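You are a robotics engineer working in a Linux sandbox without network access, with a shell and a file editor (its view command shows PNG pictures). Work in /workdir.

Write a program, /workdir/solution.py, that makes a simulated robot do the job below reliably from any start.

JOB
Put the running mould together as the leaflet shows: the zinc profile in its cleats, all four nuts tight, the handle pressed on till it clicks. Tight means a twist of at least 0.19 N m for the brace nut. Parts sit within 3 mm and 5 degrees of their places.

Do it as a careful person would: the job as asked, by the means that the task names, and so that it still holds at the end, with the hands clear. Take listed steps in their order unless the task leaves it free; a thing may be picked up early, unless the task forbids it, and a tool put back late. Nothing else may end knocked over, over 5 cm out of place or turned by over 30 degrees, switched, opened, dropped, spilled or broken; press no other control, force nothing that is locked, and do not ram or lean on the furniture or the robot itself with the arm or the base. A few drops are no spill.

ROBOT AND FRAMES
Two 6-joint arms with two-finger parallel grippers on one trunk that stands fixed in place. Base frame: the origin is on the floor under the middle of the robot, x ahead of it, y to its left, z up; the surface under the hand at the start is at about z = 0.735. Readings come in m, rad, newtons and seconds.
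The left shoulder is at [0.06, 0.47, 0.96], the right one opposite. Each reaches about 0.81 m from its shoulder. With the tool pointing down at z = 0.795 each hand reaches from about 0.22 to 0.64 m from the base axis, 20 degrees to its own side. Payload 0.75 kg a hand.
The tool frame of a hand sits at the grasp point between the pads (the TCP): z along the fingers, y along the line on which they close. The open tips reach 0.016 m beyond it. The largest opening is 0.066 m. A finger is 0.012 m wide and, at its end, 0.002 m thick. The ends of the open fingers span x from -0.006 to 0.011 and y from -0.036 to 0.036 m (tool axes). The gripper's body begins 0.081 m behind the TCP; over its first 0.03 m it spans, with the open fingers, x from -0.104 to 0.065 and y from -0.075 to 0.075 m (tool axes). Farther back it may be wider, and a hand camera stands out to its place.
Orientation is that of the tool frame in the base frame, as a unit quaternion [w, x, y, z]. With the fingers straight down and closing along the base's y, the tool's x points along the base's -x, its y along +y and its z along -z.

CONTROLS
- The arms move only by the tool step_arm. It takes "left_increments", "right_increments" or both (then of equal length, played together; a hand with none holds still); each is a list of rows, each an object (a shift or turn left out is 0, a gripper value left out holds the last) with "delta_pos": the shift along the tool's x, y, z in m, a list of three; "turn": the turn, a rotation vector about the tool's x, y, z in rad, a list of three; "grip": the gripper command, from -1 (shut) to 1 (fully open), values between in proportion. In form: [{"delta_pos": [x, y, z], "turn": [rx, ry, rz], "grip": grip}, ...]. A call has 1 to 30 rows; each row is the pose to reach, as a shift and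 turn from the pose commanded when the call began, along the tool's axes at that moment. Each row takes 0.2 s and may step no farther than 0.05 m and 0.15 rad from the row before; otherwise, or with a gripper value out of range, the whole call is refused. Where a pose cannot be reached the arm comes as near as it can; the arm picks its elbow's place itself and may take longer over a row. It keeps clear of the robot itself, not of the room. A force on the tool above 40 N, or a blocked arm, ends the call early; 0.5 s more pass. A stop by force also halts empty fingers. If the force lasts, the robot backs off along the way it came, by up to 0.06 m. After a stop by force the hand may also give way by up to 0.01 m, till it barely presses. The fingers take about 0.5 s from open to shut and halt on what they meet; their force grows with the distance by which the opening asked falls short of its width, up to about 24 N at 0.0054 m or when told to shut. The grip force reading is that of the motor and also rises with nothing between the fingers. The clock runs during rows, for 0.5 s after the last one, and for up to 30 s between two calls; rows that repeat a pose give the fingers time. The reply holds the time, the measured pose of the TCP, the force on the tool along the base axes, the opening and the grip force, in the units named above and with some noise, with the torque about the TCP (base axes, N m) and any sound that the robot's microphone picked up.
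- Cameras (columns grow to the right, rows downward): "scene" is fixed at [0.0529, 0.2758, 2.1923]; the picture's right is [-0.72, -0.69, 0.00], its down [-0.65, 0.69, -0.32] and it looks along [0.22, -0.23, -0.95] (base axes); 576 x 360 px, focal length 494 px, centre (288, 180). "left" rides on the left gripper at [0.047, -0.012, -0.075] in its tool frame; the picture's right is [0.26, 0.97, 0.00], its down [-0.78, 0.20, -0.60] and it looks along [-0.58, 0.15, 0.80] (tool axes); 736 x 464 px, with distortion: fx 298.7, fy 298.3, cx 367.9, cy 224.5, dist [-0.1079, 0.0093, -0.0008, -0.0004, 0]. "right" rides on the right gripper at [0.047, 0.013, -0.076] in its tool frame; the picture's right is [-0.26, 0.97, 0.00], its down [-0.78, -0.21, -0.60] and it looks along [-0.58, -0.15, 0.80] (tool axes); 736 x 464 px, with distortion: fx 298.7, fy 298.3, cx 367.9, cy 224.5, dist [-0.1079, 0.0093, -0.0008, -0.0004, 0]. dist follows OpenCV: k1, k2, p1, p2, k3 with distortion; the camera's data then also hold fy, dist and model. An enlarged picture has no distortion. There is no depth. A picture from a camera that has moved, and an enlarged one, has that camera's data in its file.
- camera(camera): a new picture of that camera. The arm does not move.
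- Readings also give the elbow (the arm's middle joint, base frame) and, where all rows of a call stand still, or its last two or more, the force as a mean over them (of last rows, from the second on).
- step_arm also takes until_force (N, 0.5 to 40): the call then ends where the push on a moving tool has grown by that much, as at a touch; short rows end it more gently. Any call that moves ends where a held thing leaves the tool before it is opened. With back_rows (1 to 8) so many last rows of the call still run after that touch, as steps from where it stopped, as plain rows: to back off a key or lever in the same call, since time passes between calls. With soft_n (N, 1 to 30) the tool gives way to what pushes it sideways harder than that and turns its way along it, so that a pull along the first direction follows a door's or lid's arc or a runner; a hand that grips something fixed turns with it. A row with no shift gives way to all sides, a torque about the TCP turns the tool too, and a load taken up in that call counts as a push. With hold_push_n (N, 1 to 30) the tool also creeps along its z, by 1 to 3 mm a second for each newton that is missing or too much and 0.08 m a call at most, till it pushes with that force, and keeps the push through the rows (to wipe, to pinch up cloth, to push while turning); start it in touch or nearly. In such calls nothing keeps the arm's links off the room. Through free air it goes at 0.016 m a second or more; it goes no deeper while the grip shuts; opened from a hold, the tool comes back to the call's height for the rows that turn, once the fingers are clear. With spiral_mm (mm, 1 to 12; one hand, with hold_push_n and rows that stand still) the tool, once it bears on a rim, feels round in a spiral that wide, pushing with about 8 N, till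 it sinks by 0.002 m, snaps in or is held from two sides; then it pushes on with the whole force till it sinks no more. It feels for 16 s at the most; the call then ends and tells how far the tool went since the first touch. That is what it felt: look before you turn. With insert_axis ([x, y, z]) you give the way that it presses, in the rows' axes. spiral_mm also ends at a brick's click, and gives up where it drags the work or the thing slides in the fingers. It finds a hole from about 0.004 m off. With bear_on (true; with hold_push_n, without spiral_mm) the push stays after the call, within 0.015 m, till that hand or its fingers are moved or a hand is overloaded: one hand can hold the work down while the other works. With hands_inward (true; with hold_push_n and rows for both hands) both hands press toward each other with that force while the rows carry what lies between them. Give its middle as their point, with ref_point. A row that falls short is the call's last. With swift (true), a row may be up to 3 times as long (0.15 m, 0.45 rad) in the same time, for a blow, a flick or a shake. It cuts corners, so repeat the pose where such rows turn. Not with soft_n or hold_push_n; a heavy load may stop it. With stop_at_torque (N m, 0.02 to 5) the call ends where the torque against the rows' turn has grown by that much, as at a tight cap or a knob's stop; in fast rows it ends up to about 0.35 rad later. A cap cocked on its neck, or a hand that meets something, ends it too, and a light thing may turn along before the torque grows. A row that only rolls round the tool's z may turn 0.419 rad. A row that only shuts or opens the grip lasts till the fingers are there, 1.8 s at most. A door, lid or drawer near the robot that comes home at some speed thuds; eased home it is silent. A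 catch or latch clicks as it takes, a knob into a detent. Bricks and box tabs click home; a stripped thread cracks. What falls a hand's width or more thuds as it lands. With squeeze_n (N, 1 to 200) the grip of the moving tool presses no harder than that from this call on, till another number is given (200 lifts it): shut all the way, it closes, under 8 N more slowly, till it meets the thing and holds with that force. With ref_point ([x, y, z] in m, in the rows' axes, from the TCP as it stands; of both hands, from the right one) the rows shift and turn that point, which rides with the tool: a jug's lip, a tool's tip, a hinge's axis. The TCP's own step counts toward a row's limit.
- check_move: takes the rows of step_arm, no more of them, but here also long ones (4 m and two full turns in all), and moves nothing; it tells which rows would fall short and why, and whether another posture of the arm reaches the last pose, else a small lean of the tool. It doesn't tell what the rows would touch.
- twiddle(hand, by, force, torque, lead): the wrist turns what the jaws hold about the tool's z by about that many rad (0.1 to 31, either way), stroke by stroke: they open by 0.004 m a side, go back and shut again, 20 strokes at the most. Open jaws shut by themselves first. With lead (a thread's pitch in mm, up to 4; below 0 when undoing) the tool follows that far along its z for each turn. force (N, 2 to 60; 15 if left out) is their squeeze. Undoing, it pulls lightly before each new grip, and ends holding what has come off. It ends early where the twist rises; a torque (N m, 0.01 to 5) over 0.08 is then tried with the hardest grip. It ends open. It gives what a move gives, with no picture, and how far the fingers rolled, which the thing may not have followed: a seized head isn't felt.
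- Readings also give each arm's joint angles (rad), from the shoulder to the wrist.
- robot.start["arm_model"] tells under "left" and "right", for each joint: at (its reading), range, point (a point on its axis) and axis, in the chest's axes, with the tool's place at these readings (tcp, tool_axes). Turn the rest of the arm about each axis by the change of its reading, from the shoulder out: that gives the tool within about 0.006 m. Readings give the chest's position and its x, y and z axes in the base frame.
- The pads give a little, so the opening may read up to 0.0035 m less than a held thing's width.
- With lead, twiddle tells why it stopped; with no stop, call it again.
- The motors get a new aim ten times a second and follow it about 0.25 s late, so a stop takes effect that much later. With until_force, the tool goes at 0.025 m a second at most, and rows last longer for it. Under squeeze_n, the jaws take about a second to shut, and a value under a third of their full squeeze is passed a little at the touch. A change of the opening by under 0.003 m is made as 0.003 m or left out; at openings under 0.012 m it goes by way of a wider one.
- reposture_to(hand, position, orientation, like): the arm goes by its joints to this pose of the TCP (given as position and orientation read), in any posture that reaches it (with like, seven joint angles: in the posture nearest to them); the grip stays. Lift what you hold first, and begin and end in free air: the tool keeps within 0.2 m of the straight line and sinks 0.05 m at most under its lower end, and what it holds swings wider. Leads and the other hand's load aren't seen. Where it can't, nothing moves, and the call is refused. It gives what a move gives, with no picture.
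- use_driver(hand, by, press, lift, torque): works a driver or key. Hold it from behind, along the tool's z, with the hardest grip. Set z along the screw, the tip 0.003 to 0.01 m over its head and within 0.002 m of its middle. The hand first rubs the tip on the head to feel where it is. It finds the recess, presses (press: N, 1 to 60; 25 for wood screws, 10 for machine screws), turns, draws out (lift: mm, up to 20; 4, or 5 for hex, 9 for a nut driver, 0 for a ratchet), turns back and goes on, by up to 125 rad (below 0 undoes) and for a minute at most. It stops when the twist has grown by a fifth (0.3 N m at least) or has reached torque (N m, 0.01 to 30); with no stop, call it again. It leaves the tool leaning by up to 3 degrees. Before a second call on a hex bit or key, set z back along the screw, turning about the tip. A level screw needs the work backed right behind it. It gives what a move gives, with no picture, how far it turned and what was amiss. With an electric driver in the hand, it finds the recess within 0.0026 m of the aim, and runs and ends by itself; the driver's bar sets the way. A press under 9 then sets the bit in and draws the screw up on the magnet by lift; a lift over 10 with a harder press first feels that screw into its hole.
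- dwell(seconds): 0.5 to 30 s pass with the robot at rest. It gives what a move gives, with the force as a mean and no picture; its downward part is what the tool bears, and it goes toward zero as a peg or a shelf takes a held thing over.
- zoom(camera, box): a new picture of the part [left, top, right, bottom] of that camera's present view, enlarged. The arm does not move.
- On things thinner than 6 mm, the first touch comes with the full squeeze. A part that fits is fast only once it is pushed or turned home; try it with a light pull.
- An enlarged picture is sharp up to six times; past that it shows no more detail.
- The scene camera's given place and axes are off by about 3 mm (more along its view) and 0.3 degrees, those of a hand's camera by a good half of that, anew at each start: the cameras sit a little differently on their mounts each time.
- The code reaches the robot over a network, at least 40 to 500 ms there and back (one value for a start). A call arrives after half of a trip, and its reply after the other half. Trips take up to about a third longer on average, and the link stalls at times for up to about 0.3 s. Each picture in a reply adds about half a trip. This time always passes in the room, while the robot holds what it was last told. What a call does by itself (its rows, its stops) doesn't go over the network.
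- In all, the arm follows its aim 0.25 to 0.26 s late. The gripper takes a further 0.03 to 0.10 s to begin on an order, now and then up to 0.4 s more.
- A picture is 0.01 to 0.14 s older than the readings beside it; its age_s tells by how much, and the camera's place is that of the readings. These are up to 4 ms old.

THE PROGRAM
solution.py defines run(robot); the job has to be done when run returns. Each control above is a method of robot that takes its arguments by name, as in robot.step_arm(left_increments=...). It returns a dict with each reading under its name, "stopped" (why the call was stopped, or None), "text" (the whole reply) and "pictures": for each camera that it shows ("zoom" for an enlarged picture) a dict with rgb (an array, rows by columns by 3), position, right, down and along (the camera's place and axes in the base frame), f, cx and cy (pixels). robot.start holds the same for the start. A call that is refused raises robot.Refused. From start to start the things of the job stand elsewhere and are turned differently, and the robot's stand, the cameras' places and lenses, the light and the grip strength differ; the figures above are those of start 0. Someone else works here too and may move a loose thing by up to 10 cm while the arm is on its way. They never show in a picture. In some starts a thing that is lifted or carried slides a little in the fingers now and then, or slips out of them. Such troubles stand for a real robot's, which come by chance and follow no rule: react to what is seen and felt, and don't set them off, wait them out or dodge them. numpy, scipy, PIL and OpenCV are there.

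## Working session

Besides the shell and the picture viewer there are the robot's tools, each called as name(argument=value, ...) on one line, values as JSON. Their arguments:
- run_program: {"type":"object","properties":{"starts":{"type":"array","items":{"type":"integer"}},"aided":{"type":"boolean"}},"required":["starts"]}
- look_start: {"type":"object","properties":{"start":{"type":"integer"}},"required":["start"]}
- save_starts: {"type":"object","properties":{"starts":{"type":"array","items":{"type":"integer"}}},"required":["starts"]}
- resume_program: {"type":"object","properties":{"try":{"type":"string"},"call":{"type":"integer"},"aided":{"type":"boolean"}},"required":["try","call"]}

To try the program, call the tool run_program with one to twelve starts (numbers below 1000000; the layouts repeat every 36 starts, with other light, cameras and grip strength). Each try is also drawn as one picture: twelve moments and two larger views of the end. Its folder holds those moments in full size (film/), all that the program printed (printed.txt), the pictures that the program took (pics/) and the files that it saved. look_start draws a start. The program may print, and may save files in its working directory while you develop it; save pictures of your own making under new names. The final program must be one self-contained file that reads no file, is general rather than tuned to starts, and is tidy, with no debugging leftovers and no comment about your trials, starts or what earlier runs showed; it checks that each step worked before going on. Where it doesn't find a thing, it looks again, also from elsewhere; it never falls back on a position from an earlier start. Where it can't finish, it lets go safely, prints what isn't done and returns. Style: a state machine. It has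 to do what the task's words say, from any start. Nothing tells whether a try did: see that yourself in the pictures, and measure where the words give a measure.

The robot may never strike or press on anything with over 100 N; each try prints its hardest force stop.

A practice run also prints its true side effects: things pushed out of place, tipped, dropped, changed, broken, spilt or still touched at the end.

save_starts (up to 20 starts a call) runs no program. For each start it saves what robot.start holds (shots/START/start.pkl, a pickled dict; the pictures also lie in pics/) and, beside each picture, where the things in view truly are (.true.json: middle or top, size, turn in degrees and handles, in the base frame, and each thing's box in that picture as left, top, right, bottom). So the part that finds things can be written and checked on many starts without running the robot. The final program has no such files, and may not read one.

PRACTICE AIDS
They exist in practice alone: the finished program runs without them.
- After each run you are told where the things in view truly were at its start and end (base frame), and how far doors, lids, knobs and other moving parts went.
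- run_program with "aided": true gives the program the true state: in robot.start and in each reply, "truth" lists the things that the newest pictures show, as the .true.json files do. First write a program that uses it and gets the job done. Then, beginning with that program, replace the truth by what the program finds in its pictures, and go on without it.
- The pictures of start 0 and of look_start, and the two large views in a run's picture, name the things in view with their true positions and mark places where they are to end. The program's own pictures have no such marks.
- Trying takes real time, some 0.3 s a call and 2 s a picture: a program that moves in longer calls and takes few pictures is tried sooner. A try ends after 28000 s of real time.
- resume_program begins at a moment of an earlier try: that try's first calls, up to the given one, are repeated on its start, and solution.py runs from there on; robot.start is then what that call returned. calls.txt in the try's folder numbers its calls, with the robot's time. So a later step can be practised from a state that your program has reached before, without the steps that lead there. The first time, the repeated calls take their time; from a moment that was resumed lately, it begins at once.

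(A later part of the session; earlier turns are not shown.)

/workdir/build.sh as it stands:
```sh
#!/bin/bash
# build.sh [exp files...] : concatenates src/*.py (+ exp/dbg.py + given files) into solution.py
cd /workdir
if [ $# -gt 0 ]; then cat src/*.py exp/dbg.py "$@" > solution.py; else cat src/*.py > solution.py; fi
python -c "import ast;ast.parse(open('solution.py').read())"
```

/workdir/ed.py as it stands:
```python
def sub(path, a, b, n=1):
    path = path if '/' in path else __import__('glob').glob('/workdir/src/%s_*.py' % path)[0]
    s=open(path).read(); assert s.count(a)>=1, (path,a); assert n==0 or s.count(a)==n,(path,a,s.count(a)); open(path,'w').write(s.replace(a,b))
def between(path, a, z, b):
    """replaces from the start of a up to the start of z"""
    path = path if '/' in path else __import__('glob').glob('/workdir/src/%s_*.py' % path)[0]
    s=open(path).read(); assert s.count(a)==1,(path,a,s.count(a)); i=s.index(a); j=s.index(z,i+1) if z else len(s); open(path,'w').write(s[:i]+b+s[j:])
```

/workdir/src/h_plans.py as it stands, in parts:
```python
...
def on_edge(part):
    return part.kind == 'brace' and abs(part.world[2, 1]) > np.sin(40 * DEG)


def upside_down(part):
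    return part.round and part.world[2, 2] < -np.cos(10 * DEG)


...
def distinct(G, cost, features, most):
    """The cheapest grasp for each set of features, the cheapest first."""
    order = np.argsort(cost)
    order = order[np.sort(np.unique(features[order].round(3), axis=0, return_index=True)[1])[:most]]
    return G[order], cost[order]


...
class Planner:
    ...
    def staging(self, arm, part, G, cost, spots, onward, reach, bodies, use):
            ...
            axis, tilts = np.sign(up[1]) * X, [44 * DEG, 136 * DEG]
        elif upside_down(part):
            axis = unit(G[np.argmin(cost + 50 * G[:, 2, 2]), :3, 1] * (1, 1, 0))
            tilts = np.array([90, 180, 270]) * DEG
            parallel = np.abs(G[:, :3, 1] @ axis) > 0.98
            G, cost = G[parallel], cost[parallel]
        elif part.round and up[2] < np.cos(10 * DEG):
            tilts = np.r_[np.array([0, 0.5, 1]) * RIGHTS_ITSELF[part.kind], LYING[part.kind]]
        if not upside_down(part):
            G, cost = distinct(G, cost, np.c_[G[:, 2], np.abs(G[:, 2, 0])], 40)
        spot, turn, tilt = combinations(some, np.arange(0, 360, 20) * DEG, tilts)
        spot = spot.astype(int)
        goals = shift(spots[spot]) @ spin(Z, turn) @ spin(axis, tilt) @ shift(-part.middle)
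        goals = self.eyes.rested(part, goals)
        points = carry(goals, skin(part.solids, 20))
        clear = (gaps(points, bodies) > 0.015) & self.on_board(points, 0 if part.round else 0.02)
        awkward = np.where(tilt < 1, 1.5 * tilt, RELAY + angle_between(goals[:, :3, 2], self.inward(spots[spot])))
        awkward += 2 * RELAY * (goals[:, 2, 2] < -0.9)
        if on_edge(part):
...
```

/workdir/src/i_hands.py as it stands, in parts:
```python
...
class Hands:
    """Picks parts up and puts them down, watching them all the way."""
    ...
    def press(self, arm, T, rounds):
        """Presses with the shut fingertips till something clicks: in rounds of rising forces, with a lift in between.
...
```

```bash
cd /workdir && python - <<'E'
from ed import *
sub('h', """        if not upside_down(part):
            G, cost = distinct(G, cost, np.c_[G[:, 2], np.abs(G[:, 2, 0])], 40)
""", """        G, cost = distinct(G, cost, G[:, 1 if on_edge(part) else 2], 40)
""")
E
(OMP_NUM_THREADS=1 nohup python fuzz.py 55 24 45 1 $(seq 44 2 140) > fz1.txt 2>&1 &) ; (OMP_NUM_THREADS=1 nohup python fuzz.py 29 34 18 10 $(seq 57 2 141) > fz2.txt 2>&1 &) ; sleep 400; cat fz1.txt fz2.txt | grep -v "^ *$" | cut -c1-260
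```

```text
case 55 19 60s calls 999 [han:r>559,-403] [sli:l>337,80] sto:r zin:r pil:l pil:r lon:l sho:l 
   !Setback in fit: DROP short brace tilt 90 at 417,327 gap 19 g
   [sho:l>481,417] sho:l nut:l /lH26 nut:l /lH26 nut:r /rH18 nut:r /rH18 han:r /l OK
case 24 24 71s calls 1022 [han:l>408,443] [sli:l>327,80] sto:r zin:r pil:l pil:l lon:l sho:l nut:l /lH26 nut:l 
   !Setback in fit: DROP nut tilt 180 at 252,145 gap 27 g
   nut:r /lH26 nut:r /rH18 [nut:l>510,300] [nut:l>514,447] nut:l /rH18 han:l /l OK
case 45 9 61s calls 985 [sli:l>367,75] sto:r zin:r pil:l pil:l lon:l sho:l 
   !Setback in fit: DROP short brace tilt 90 at 410,246 gap 4 g
   [sho:l>549,387] sho:l nut:l /lH26 nut:l /lH26 nut:r /rH18 nut:r /rH18 han:r /l OK
case 1 1 59s calls 978 [sli:l>337,90] sto:r zin:r pil:l pil:l lon:l sho:l nut:l /lH26 nut:l /lH26 nut:r 
   !Setback in fit: DROP nut tilt 180 at 384,-122 gap 26 g
   nut:r /rH18 [nut:r>386,-455] nut:r /rH18 han:r /l OK
case 44 8 56s calls 970 [sli:l>337,90] sto:r zin:r pil:l 
   !Setback in fit: DROP pillar tilt 90 at 269,345 gap 40 g
   pil:l [pil:l>450,385] pil:l lon:l sho:l nut:l /lH26 nut:r /lH26 nut:r /rH18 nut:l /rH18 han:r /l OK
case 46 10 57s calls 976 [pil:l>560,340] [sli:l>337,85] sto:r zin:r pil:l pil:l lon:l sho:l nut:l /lH26 nut:l /lH26 nut:r /rH18 nut:r 
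   !Setback in fit: DROP nut tilt 90 at 319,-477 gap 40 g
   nut:r /rH18 han:r /l OK
case 29 29 59s calls 986 [sli:l>417,140] sto:r zin:r pil:l pil:l lon:l 
   !Setback in fit: DROP long brace tilt 90 at 506,214 gap 8 g
   [lon:l>461,417] lon:l sho:l nut:l /lH26 nut:l /lH26 [SLIDE>417,80] nut:r /rH18 nut:r /rH18 han:r /l OK
case 34 34 77s calls 1024 [han:r>520,-202] [sli:l>327,80] sto:r zin:r pil:l pil:l lon:l sho:l nut:l 
   !Setback in fit: DROP nut tilt 180 at 549,143 gap 40 g
   nut:r /lH26 nut:r /lH26 nut:r /rH18 [nut:l>510,340] [nut:l>513,447] nut:l /rH18 han:r /l OK
case 18 18 97s calls 1031 [pil:l>310,300] [nut:l>510,340] [sli:r>367,40] sto:r zin:r [SLIDE>367,100] pil:l pil:r lon:l 
   !Setback in fit: DROP long brace tilt 90 at 414,-50 gap 21 g
   [lon:r>369,-517] lon:r sho:l nut:l /lH26 nut:r /lH26 nut:l /rH18 nut:r /rH18 han:r /l OK
case 10 10 61s calls 998 [pil:l>560,340] [sli:l>337,85] sto:r zin:r pil:l pil:l lon:l sho:l nut:l /lH26 nut:l /lH26 nut:r /rH18 nut:r /rH18 han:r 
   !Setback in fit: DROP handle tilt 180 at 339,-209 gap 40 g
   [han:r>480,-438] han:r /l OK
case 57 21 75s calls 1084 [nut:l>480,440] [nut:r>500,-400] [han:r>658,-423] [sli:l>417,20] sto:r zin:r [SLIDE>417,200] pil:l pil:l lon:l sho:l nut:l 
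   !Setback in fit: DROP nut tilt 180 at 554,416 gap 38 g
   nut:l /lH26 [SLIDE>417,50] nut:r /lH26 nut:r /rH18 [nut:l>388,357] nut:l /rH18 han:r /l OK
```

```bash
cd /workdir && cat src/a_base.py src/g_eyes.py
```

```text
"""Puts the running mould together with two soft-jointed arms and their hand cameras.

Scene   keeps the pose of every part and the errors of both arms in one Kalman filter, fed by model edges.
Eyes    points the hand cameras and finds the parts.
Planner chooses grasps and paths that are in reach and clear of everything.
Job     is the state machine that goes through the leaflet's steps and checks each of them.
"""
import itertools
from collections import namedtuple

import cv2
import numpy as np
from scipy.spatial import ConvexHull
from scipy.spatial.transform import Rotation

MM = 1e-3
DEG = np.pi / 180
X, Y, Z = np.eye(3)


class Failed(Exception):
    """A step did not work out."""


# ---------------------------------------------------------------- poses (4 x 4, alone or stacked)

def pose(R=np.eye(3), p=(0, 0, 0)):
    R, p = np.asarray(R, float), np.asarray(p, float)
    T = np.zeros(np.broadcast_shapes(R.shape[:-2], p.shape[:-1]) + (4, 4))
    T[..., :3, :3], T[..., :3, 3], T[..., 3, 3] = R, p, 1
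    return T


def shift(p):
    return pose(p=p)


def rotation(vector):
    vector = np.asarray(vector, float)
    return Rotation.from_rotvec(vector.reshape(-1, 3)).as_matrix().reshape(vector.shape + (3,))


def spin(axis, angle):
    return pose(rotation(np.multiply.outer(angle, axis)))


def turn_of(T):
    return Rotation.from_matrix(T[..., :3, :3].reshape(-1, 3, 3)).as_rotvec().reshape(T.shape[:-2] + (3,))


def inv(T):
    R = np.swapaxes(T[..., :3, :3], -1, -2)
    return pose(R, -(R @ T[..., :3, 3:])[..., 0])


def carry(T, points):
    points = np.asarray(points, float)
    moved = points @ np.swapaxes(T[..., :3, :3], -1, -2)
    return moved + (T[..., :3, 3] if points.ndim == 1 else T[..., None, :3, 3])


def nudged(T, x):
    """T shifted by x[:3] and turned by x[3:] about its own origin, both along the outer axes."""
    return pose(rotation(x[..., 3:]) @ T[..., :3, :3], T[..., :3, 3] + x[..., :3])


def offset(T, goal):
    """The nudge that takes T to the goal."""
    return np.concatenate([goal[..., :3, 3] - T[..., :3, 3], turn_of(goal @ inv(T))], -1)


def norm(v):
    return np.linalg.norm(v, axis=-1)


def unit(v):
    return v / np.maximum(norm(v), 1e-12)[..., None]


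def angle_between(a, b):
    return np.arccos(np.clip(np.sum(unit(a) * unit(b), -1), -1, 1))


def levelled(T):
    """T turned about its origin, the shortest way, until its z is vertical."""
    up = Z if T[2, 2] > 0 else -Z
    return nudged(T, np.r_[0, 0, 0, unit(np.cross(T[:3, 2], up)) * angle_between(T[:3, 2], up)])


def heading(T):
    return np.arctan2(T[..., 1, 0], T[..., 0, 0])


def combinations(*values):
    return np.array(list(itertools.product(*values)), float).T


def sigmas(mm, deg):
    return np.r_[np.broadcast_to(mm, 3) * MM, np.broadcast_to(deg, 3) * DEG]



# ---------------------------------------------------------------- looking

BOARD_TOP = 0.744
BOARD_HALF = np.array([0.1795, 0.45])
FLOOR = [box((-2000, 2000), (-2000, 2000), (700, 734), 'board', True)], pose()
FLAT = sigmas((1, 1, 0.02), (0.01, 0.01, 0.6))
# Where the large parts stand in the kit, on the board: x, y and z in mm, and the heading in degrees.
KIT = {'slipper': (-5.5, 70, 0, 0), 'stock': (89.6, -251, 0, 0), 'zinc': (4.6, -295.7, 0, 0),
       'long brace': (94.6, 300.5, 8, 91), 'short brace': (34.6, 300.5, 8, 88)}
# Views of the board's left half: the point in mm, the distance in m, and slant, bearing and lean in degrees.
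SURVEY = [((20, 220), 0.47, 10, 35, 0), ((-90, 70), 0.34, 15, 10, 15), ((130, 110), 0.36, 35, -30, -10),
          ((130, 400), 0.33, 25, 50, 0), ((-90, 430), 0.30, 0, -25, 15), ((-110, 260), 0.30, 5, 85, -15),
          ((120, 270), 0.28, 45, 0, 12), ((-20, 90), 0.30, 25, -70, 0)]


def attitude(bearing, tilt, lean=0.0):
    """The tool turned to a bearing, then tilted with its camera underneath, then leant sideways."""
    return spin(Z, bearing) @ spin(Y, -np.asarray(tilt)) @ spin(X, lean) @ DOWN


def bearing_of(way):
    return np.arctan2(way[..., 1], way[..., 0])


def end_for_end(part, T):
    return T @ shift(part.middle) @ spin(X, np.pi) @ shift(-part.middle)


def tints(colours):
    """How much these log colours, taken against the board's, are like those of a nut, a pillar and the handle."""
    red, blue = colours[:, 0] - colours[:, 1], colours[:, 2] - colours[:, 1]
    warmth, handle = red + 0.4 * blue, np.clip((red - 0.55) / 0.15, 0, 1)
    return np.array([np.clip((-warmth - 0.05) / 0.05, 0, 1),
                     np.clip((warmth - 0.07) / 0.06, 0, 1) * (1 - handle) * (blue < -0.5 * red), handle])


class Eyes:
    """Points the hand cameras, and keeps the scene up to date with what they see."""

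    def __init__(self, rig, scene, space):
        self.rig, self.scene, self.space = rig, scene, space
        self.board = scene.named('board')

    def viewpoint(self, arm, point, distance, slant, bearing, lean=0.0, sight=13 * DEG, clear=None, others=()):
        """Joint angles for a view of the point that is as near to the one described as reach and room allow.

        The line of sight slants from the vertical, and passes the fingers at the angle 'sight' to the tool's axis.
        With 'clear', nothing farther than that from the point may block it.
        'Others' are joint angles that the other arm is going to have.
        """
        scale, tilted, turned = combinations((1, 0.85, 0.7, 1.2, 1.45), np.arange(-30, 31, 10) * DEG,
                                             np.arange(-90, 91, 15) * DEG)
        T = attitude(bearing_of(point - arm.shoulder) + bearing + turned, slant - sight + tilted, lean)
        T = shift(point) @ T @ shift(-arm.lens_place - np.outer(scale * distance, (-np.sin(sight), 0, np.cos(sight))))
        q = arm.joints_for(T)
        usable, obstacles = arm.margin(q) > 0.1, self.space.obstacles()
        if clear is not None:
            ways = unit(carry(T, arm.lens_place) - point)
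            bodies = obstacles + self.rig.other(arm).bodies()
            for start in point + 0.008 * np.array([X, -X, Y, -Y]):
                usable &= np.isinf(cast(bodies, start, ways, clear)[0])
        order = np.argsort(2 * np.abs(np.log(scale)) + 2 * np.abs(tilted) + 1.5 * np.abs(turned) + (q[:, 4] < 0))
        q = q[order[usable[order]]]
        for first in range(0, len(q), 12):
            some = q[first:first + 12]
            rooms = [self.space.apart(arm, some, other) for other in [self.rig.other(arm).q, *others]]
            free = np.min(rooms + [self.space.room(arm, some, OPEN, obstacles)], 0) > 0.025
            if free.any():
                return some[free][0]
        return None

    def take_to(self, arm, q, width=None):
        """Takes an empty hand to a viewpoint, if there is one. Gives whether it got there."""
        if q is None:
            return False
        try:
            self.space.travel(arm, q, width)
        except Failed:
            return False
        return True

    def picture(self, arm, point=None, radius=0.03):
        return self.rig.photograph(arm) if point is None else self.rig.enlarge(arm, point, radius)

    def look(self, arm, point=None, radius=0.03):
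        """Fits the scene to a new picture, enlarged if a point is given."""
        picture = self.picture(arm, point, radius)
        return picture, self.scene.absorb(picture)

    def sees(self, look, part, spread, pivot=None):
        """Whether the look shows the part; None if it is out of view. It may have strayed by many spreads."""
        picture, shares = look
        if shares.get(part) is None or shares[part] >= SEEN:
            return shares.get(part) and True
        covariance = self.scene.covariance.copy()
        for scale in (3, 8):
            part.loosen(scale * spread, pivot)
            if (self.scene.fit(picture, part, SEEN + 0.1) or 0) >= SEEN + 0.1:
                return True
        self.scene.covariance = covariance
        return False

    def watch_from_side(self, arm, point, others):
        """Points the other hand's camera at the place where this arm works. Gives that hand, if it has a view."""
        other = self.rig.other(arm)
        q = None if other.load else self.viewpoint(other, point, 0.3, 65 * DEG, 0, clear=0.025, others=others)
        return other if self.take_to(other, q) else None

    def views(self, point, distance, angles):
        """Takes the nearer hand to views of the point, one for each slant and bearing, and yields that hand."""
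        arm = self.rig.left if point[1] > 0 else self.rig.right
        for slant, bearing in angles:
            for arm in (arm, self.rig.other(arm)):
                self.space.park(but=arm)
                q = self.viewpoint(arm, point, distance, slant * DEG, bearing * DEG, clear=0.03)
                if self.take_to(arm, q):
                    yield arm
                    break

    # ------------------------------------------------------------ how things rest

    def ground(self, points):
        """Height of the board or the table under these points."""
        local = carry(inv(self.board.world), points)
        return self.board.place[2] - 9 * MM * np.any(np.abs(local[..., :2]) > BOARD_HALF, -1)

    def rested(self, part, T):
        """These poses of a part, lowered or raised until it lies on the board or the table."""
        corners = carry(T, part.corners)
        return shift(np.multiply.outer((self.ground(corners) - corners[..., 2]).max(-1), Z)) @ T

    def relief(self, without=()):
        """A function that gives the height of whatever is known to lie under some points."""
        cell, corner, counts, eye = 0.003, np.array([0.05, -0.8]), np.array([300, 540]), np.array([0.5, 0, 100])
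        cells = np.indices(counts).reshape(2, -1).T
        rays = unit(np.c_[corner + cell * cells, np.full(len(cells), BOARD_TOP)] - eye)
        depth = cast(self.space.obstacles(without)[1:], eye, rays)[0]
        heights = np.maximum(eye[2] + depth * rays[:, 2], self.board.place[2] - 9 * MM).reshape(counts)

        def under(points):
            index = np.clip(((points[..., :2] - corner) / cell + 0.5).astype(int), 0, counts - 1)
            return heights[index[..., 0], index[..., 1]]

        return under

    def settled(self, part, T):
        """The pose that a part comes to rest in when it is let go in pose T."""
        if part.kind == 'brace' and T[2, 2] < 0:
            T = end_for_end(part, T)
        return self.rested(part, levelled(T) if angle_between(T[:3, 2], Z) < 50 * DEG else T)

    # ------------------------------------------------------------ finding things

    def lock_on(self, picture):
        """Fits a camera that may be far off to the board and all that is on it. Gives whether they then agree."""
        scene = self.scene
        best = (0, before := scene.snapshot())
        others = [part for part in scene.parts if part.known and part is not self.board]
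        for _ in range(5):
            scene.restore(before)
            scene.fit(picture, self.board, along=others)
            shares = {part.kind: share for part, share in scene.absorb(picture).items() if share is not None}
            score = np.mean([shares.get('board', 0)] * 3 + list(shares.values()))
            best = max(best, (score, scene.snapshot()), key=lambda entry: entry[0])
            if score > 0.8 and shares.get('slipper', 1) > 0.7:
                break
        scene.restore(best[1] if best[0] > 0.55 else before)
        return best[0] > 0.55

    def lay_out_kit(self):
        """Expects the large parts in their places in the kit."""
        for name, (x, y, z, yaw) in KIT.items():
            part = self.scene.named(name)
            part.attach(self.board, shift(np.array([x, y, z]) * MM) @ spin(Z, yaw * DEG),
                        sigmas((2, 2, 0.05), (0.03, 1 if name == 'zinc' else 0.03, 1.5)))
            part.known = True

    def find_board(self):
        """Slides a drawing of the board and its parts over the overhead picture until their colours agree."""
        picture = self.rig.photograph(self.rig.overhead)
        board, camera = self.board, picture.pose[:3, 3]
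        board.local, board.known = shift((0.45, 0, BOARD_TOP)), True
        grid = combinations(np.arange(-0.19, 0.25, 0.012), np.arange(-0.52, 0.52, 0.012), [0]).T
        rays = unit(carry(board.world, grid) - camera)
        depth, colour = cast([part.body for part in self.scene.parts if part.known], camera, rays)
        met = np.isfinite(depth)
        points, colour = carry(inv(board.world), camera + rays[met] * depth[met, None]), tinted(colour[met])
        x, y, yaw = combinations(np.arange(0.25, 0.66, 0.012), np.arange(-0.24, 0.25, 0.012),
                                 np.arange(-12, 13, 4) * DEG)
        poses = shift(np.c_[x, y, np.full(len(x), BOARD_TOP)]) @ spin(Z, yaw)
        cells = combinations(np.arange(2, picture.size[0], 4), np.arange(2, picture.size[1], 4)).T
        blockers = self.scene.bodies(picture, self.scene.parts)
        free = np.isinf(cast(blockers, camera, picture.rays(cells))[0]).reshape(picture.size // 4).T
        scores = []
        for some in np.array_split(poses, 100):
            uv = picture.pixels(carry(inv(picture.pose) @ some, points))
            weight = cv2.remap(np.float32(free), np.float32(uv / 4), None, cv2.INTER_NEAREST)[..., None]
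            seen, expected = (v - np.sum(v * weight, 1, keepdims=True) / (weight.sum(1, keepdims=True) + 1)
                              for v in (tinted(np.log(picture.sample(uv, 2))), colour))
            both, first, second = (np.sum(v * weight, (1, 2)) for v in (seen * expected, seen ** 2, expected ** 2))
            scores.append(both / np.sqrt(first * second + 1e3))
        board.attach(None, poses[np.argmax(np.concatenate(scores))], sigmas((15, 15, 1), (0.02, 0.02, 2)))
        board.known = self.lock_on(picture)
        if not board.known:
            raise Failed('the board is not to be seen')

    def survey(self, turn=0):
        """Pictures of the whole table from both hands. They also teach the scene the arms' errors."""
        pictures = []
        for arm in self.rig.arms:
            self.space.travel(self.rig.other(arm), HOME, OPEN)
            count = len(pictures)
            for (x, y), distance, slant, bearing, lean in SURVEY:
                point = carry(self.board.world, np.array([x, -arm.sign * y, 0]) * MM)
                q = self.viewpoint(arm, point, distance, slant * DEG, -arm.sign * (bearing + turn) * DEG,
                                   -arm.sign * lean * DEG, 22 * DEG)
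                if self.take_to(arm, q, OPEN):
                    picture = self.rig.photograph(arm)
                    pictures += [picture.pin(self.board)] if self.lock_on(picture) else []
            if len(pictures) < count + len(SURVEY) // 2:
                self.board.known = False
                raise Failed('the %s hand\'s pictures do not agree with each other' % arm.side)
        return pictures

    def look_around(self, point, distance, angles):
        return [self.look(arm)[0].pin(self.board) for arm in self.views(point, distance, angles)]

    def colour_votes(self, pictures, points, without=()):
        """How clearly the pictures show each small part's colour at these points, and how many show them at all."""
        votes, views = np.zeros((3, len(points))), np.zeros(len(points))
        plain = np.log(np.add(COLOURS['board'], 12))
        for picture in pictures:
            eye, bodies = picture.pose[:3, 3], self.scene.bodies(picture, without)
            uv, to = picture.project(points), points - eye
            k = np.flatnonzero(picture.inside(uv) & (angle_between(to, picture.pose[:3, 2]) < 1.1) & (norm(to) < 0.7))
            depth, expected = cast(bodies, eye, unit(to[k]))
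            k = k[(depth > norm(to[k])) & (tints(expected - plain).max(0) < 0.9)]
            grid = combinations(np.arange(10, picture.size[0], 30), np.arange(10, picture.size[1], 30)).T
            bare = norm(cast(bodies, eye, picture.rays(grid))[1] - plain) < 0.01
            if len(k) and bare.sum() > 5:
                board = np.median(picture.sample(grid[None, bare], 1)[0], 0)
                votes[:, k] += tints(np.log(picture.sample(uv[None, k], 1)[0] / board))
                views[k] += 1
        return dict(zip(('nut', 'pillar', 'handle'), votes / (views + 0.6))), views

    def candidates(self, pictures):
        """Spots where small parts may lie, the likeliest first, and the points of the table that no picture shows."""
        xs, ys = np.arange(-0.2, 0.27, 0.004), np.arange(-0.54, 0.54, 0.004)
        points = carry(self.board.world, combinations(xs, ys, [0]).T)
        points[:, 2] = self.relief()(points) + 10 * MM
        votes, views = self.colour_votes(pictures, points)
        spots = []
        for kind, vote in votes.items():
            vote = cv2.GaussianBlur(vote.reshape(len(xs), len(ys)), (0, 0), 1.3).ravel()
            for _ in range(12):
                peak, distance = vote.max(), norm(points[:, :2] - points[vote.argmax(), :2])
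                if peak < 0.15:
                    break
                blob = (distance < (0.045 if kind == 'pillar' else 0.018)) & (vote > 0.75 * peak)
                spot = np.average(points[blob], 0, vote[blob])
                spots.append((peak, kind, spot))
                vote[(distance < 0.02) | blob | (norm(points - spot) < 0.02)] = 0
        return [(kind, spot) for _, kind, spot in sorted(spots, key=lambda entry: -entry[0])], points[views == 0]

    def agreement(self, part, pictures, T):
        """Fits a part to the pictures from pose T. Gives the share of its edges found, and the pose."""
        for spread in (sigmas((2, 2, 1), 5), sigmas(1, 3)) if part.round else (sigmas(5, 6), sigmas(2, 3)):
            part.move_to(self.board, T, spread)
            shares = [self.scene.fit(picture, part, 0.3) for picture in pictures]
            T = part.world
        return np.mean([s for s in shares if s is not None] or [0]), T

    def guesses(self, part, pictures, spot, postures, reach, step):
        """The likeliest poses of a part that rests within reach of the spot, one for each tilt and bearing."""
        places = spot * (1, 1, 0) + combinations(*[np.arange(-reach, reach + MM, step)] * 2, [0]).T
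        under, ranked = self.relief([part]), []
        points = skin(part.solids, 8) - part.middle
        for tilt, bearing in postures:
            turn = spin(Z, bearing * DEG) @ spin(Y, tilt * DEG)
            heights = (under(places[:, None] + carry(turn, points)) - carry(turn, points)[:, 2]).max(1)
            poses = shift(places + np.outer(heights, Z)) @ turn @ shift(-part.middle)
            body, scores = (part.solids, poses[len(poses) // 2]), np.zeros(len(poses))
            for picture in pictures:
                outline = Outline(picture, [body], self.scene.bodies(picture, [part]) if part.round else [FLOOR], 70)
                if len(outline) > 11:
                    scores += outline.scores(poses, 0.7 * step * picture.focal[0] / norm(spot - picture.pose[:3, 3]))
            ranked.append((scores.max(), poses[scores.argmax()]))
        return [T for _, T in sorted(ranked, key=lambda entry: -entry[0])]

    def lay_down(self, part, T):
        """Takes a part to rest in pose T, and to stand flat on the board or the table if it nearly does."""
        if part.kind in ('pillar', 'brace') and T[2, 2] < -0.2:
            T = end_for_end(part, T)
        flat = self.settled(part, T)
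        if angle_between(T[:3, 2], Z) < (7 if part.round else 2) * DEG and abs(T[2, 3] - flat[2, 3]) < 3 * MM:
            part.move_to(self.board, flat, sigmas((1, 1, 0.2), (0.2, 0.2, 1)))
        else:
            part.move_to(self.board, T, sigmas(1, 2))

    def recognise(self, part, pictures, spot):
        """Finds how a round part lies near the spot: in its usual posture, in any other, or end for end."""
        usual = [(81, a) for a in range(0, 360, 15)] if part.kind == 'handle' else [(0, 0)]
        every = [(tilt, a) for tilt in range(0, 91 if part.kind == 'pillar' else 181, 15)
                 for a in np.linspace(0, 360, int(23 * np.sin(tilt * DEG)) + 1, endpoint=False)]
        best, reach = (0, None), 0.021 if part.kind == 'pillar' else 0.015

        def candidates():
            yield from self.guesses(part, pictures, spot, usual, reach, 3 * MM)[:5]
            yield from self.guesses(part, pictures, spot, every, reach, 3 * MM)[:20]
            for flip, along in itertools.product((np.pi, 0), (-5, 0, 5)):
                yield best[1] @ shift(part.middle + along * MM * Z) @ spin(X, flip) @ shift(-part.middle)

        for T in candidates():
            best = max(self.agreement(part, pictures, T), best, key=lambda entry: entry[0])
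            if best[0] > 0.83:
                break
        self.lay_down(part, best[1])
        part.known = best[0] > SURE
        if part.known and part.kind == 'nut':
            self.turns_over(part, pictures, 0)

    def turns_over(self, nut, pictures, margin):
        """Takes a nut to lie with its collar the other way, if that accounts for more edges. Gives whether it does."""
        before, middle, choices = self.scene.snapshot(), np.array(HOLDS['nut'][1][0]) * MM, []
        for T in nut.world @ shift(middle) @ spin(X, [0, np.pi]) @ shift(-middle):
            share, T = self.agreement(nut, pictures, T)
            count = sum(len(self.scene.outline(picture, [nut], 2000)) for picture in pictures)
            choices.append(((2 * share - 1) * count, T))
            self.scene.restore(before)
        turned = choices[1][0] > max(choices[0][0], 0) * (1 + margin) + 30 * margin
        if turned:
            self.lay_down(nut, choices[1][1])
        return turned

    def find_fallen(self, part, pictures):
        """Finds a long part around where it was last: straight below, toppled or leaning, turned, or rolled."""
        hint, spot, best = levelled(part.world), np.r_[part.centre[:2], BOARD_TOP], (0, 0, None)
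        tilts = (0, 12, -12, 24, -24, 40, -40) if part.kind == 'brace' else (0, *range(-105, 106, 15))
        for picture in pictures:
            picture.explain([self.scene.outline(picture, [other], 3000).place(other.world)[0]
                             for other in self.scene.parts if other.known])

        def candidates():
            yield from (shift(-drop * Z) @ hint for drop in np.arange(0, hint[2, 3] - BOARD_TOP + 0.012, 0.012))
            for turns in (range(-42, 43, 7), range(49, 140 if part.kind == 'brace' else 315, 7)):
                postures = itertools.product(set(tilts), heading(hint) / DEG + np.array(turns))
                yield from self.guesses(part, pictures, spot, postures, 0.112, 8 * MM)[:10]
                for roll in (-60, -30, 30, 60, 90) if part.kind == 'brace' else ():
                    yield best[2] @ shift(part.middle) @ spin(X, roll * DEG) @ shift(-part.middle)

        for T in candidates():
            share, T = self.agreement(part, pictures, T)
            outlines = [self.scene.outline(picture, [part]) for picture in pictures]
            novelty = np.mean([outline.scores(T[None], 2)[0] for outline in outlines if len(outline) > 11] or [0])
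            best = max((share + novelty, novelty, T), best, key=lambda entry: entry[0])
            if best[0] > (1.55 if part.kind == 'brace' else 1.3):
                break
        self.lay_down(part, best[2])
        if best[0] < 1.05 or best[1] < 0.3:
            part.local = inv(self.board.world) @ hint
            part.lose()

    def has_colour(self, part, pictures):
        points = part.centre + 6 * MM * np.array([X, -X, Y, -Y, Z, -Z])
        return self.colour_votes(pictures, points, [part])[0][part.kind].mean() > 0.15

    def slide_to_fit(self, part, pictures, T, reach, turn):
        """Finds a large part that stands as in pose T, but up to reach away and turned by up to turn."""
        step, centre = max(0.005, part.radius / 25), carry(T, part.middle)
        x, y, yaw = combinations(*[np.arange(-reach, reach + MM, step)] * 2, np.arange(-turn, turn + MM, 5 * DEG))
        poses = shift(centre + np.c_[x, y, 0 * x]) @ spin(Z, yaw) @ shift(-centre) @ T
        best, hint = (0.6, None), part.world
        part.move_to(self.board, T, FLAT)
        outlines = [self.scene.outline(picture, [part] + part.riders, 400) for picture in pictures]
        outlines = sorted((outline for outline in outlines if len(outline) > 25), key=len, reverse=True)[:3]
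        for outline in outlines:
            outline.keep(np.ones(len(outline)), 110)
            picture = outline.picture
            scores = outline.scores(poses, max(2, step * picture.focal[0] / norm(centre - picture.pose[:3, 3])))
            for _ in range(4):
                k = scores.argmax()
                part.move_to(self.board, poses[k], sigmas((4, 4, 0.1), (0.05, 0.05, 2.5)))
                shares = [self.scene.fit(other.picture, part) for other in [outline] + outlines][1:]
                share = np.mean([s for s in shares if s is not None] or [0])
                best = max(best, (share, part.world), key=lambda entry: entry[0])
                scores[(np.hypot(x - x[k], y - y[k]) < 3 * step) & (np.abs(yaw - yaw[k]) < 12 * DEG)] = -1
            if best[0] > 0.8:
                break
        part.move_to(self.board, hint if best[1] is None else best[1], sigmas((2, 2, 0.1), (0.05, 0.05, 1)))
        part.known = best[1] is not None

    def lose_knocked(self, parts, pictures):
        """Loses those of the parts that are in plain view of several pictures, yet show in none. Gives them."""
        knocked = []
        for part in (part for part in parts if not part.held and not part.riders):
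            plain = [picture for picture in pictures if len(self.scene.outline(picture, [part])) > 30]
            if len(plain) > 1 and not any(self.sees((one, {part: 0}), part, FLAT) for one in plain):
                part.lose()
                knocked.append(part)
        return knocked

    def missing(self):
        return [part for part in self.scene.parts if not part.known and part.kind != 'leaflet']

    def search(self, pictures):
        """Finds the missing parts that the pictures show. Gives the points of the table that they do not show."""
        for part in self.missing():
            if part.kind == 'slipper':
                for turn in (30 * DEG, 90 * DEG):
                    if not part.known:
                        self.slide_to_fit(part, pictures, self.rested(part, levelled(part.world)), 0.12, turn)
            elif not part.round:
                self.find_fallen(part, pictures)
        spots, unseen = self.candidates(pictures)
        for kind, spot in spots:
            parts = [part for part in self.missing() if part.kind == kind]
            if parts and self.colour_votes(pictures, spot[None])[0][kind][0] > 0.1:
                wide, enlarged = [], []
                for arm in self.views(spot, 0.22, ((30, 35), (50, -25))):
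                    wide.append(self.look(arm)[0].pin(self.board))
                    enlarged.append(self.rig.enlarge(arm, spot, 0.045).pin(self.board))
                self.recognise(parts[0], enlarged, spot)
                if parts[0].known and not self.has_colour(parts[0], wide):
                    parts[0].lose()
        return unseen
```

```bash
cd /workdir && sleep 420; cat fz1.txt fz2.txt | grep -v "^ *$" | awk '/^case/{printf "\n%s %s", $1, $2} /DROP/{printf " |%s", $0} /no way|Not found|CRASH/{printf " ***%s", $0} /OK$/{printf " OK"}' | cut -c1-220
```

```text
case 55 |   !Setback in fit: DROP short brace tilt 90 at 417,327 gap 19 g OK
case 24 |   !Setback in fit: DROP nut tilt 180 at 252,145 gap 27 g OK
case 45 |   !Setback in fit: DROP short brace tilt 90 at 410,246 gap 4 g OK
case 1 |   !Setback in fit: DROP nut tilt 180 at 384,-122 gap 26 g OK
case 44 |   !Setback in fit: DROP pillar tilt 90 at 269,345 gap 40 g OK
case 46 |   !Setback in fit: DROP nut tilt 90 at 319,-477 gap 40 g OK
case 48 |   !Setback in set_down: DROP nut tilt 0 at 474,-251 gap 9 g OK
case 50 |   !Setback in set_down: DROP handle tilt 81 at 338,-322 gap 34 g OK
case 52 |   !Setback in fit: DROP short brace tilt 90 at 389,233 gap 18 g OK
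case 54 |   !Setback in set_down: DROP nut tilt 180 at 416,247 gap 12 g OK
case 56 |   !Setback in fit: DROP nut tilt 180 at 631,514 gap 40 g OK
case 58 |   !Setback in set_down: DROP nut tilt 90 at 370,286 gap 16 g OK
case 60 |   !Setback in fit: DROP nut tilt 90 at 356,127 gap 6 g OK
case 29 |   !Setback in fit: DROP long brace tilt 90 at 506,214 gap 8 g OK
case 34 |   !Setback in fit: DROP nut tilt 180 at 549,143 gap 40 g OK
case 18 |   !Setback in fit: DROP long brace tilt 90 at 414,-50 gap 21 g OK
case 10 |   !Setback in fit: DROP handle tilt 180 at 339,-209 gap 40 g OK
case 57 |   !Setback in fit: DROP nut tilt 180 at 554,416 gap 38 g OK
case 59 |   !Setback in set_down: DROP handle tilt 81 at 376,12 gap 40 g OK
case 61 |   !Setback in fit: DROP nut tilt 180 at 497,264 gap 28 g OK
case 63 |   !Setback in fit: DROP nut tilt 0 at 322,-180 gap 40 g OK
case 65 |   !Setback in fit: DROP nut tilt 180 at 452,210 gap 20 g OK
case 67 |   !Setback in set_down: DROP handle tilt 81 at 392,-123 gap 37 g OK
case 69 |   !Setback in fit: DROP nut tilt 180 at 450,-339 gap 32 g OK
```

```bash
cd /workdir && pkill -f fuzz.py; awk 'length>120 {print FILENAME": "FNR}' src/*.py; ./build.sh exp/job.py && rm -rf src_056 && cp -r src src_056
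df -h /workdir | tail -1; du -sh runs
```

```text
/dev/vda        252G   34G   48G  42% /
32G	runs
```

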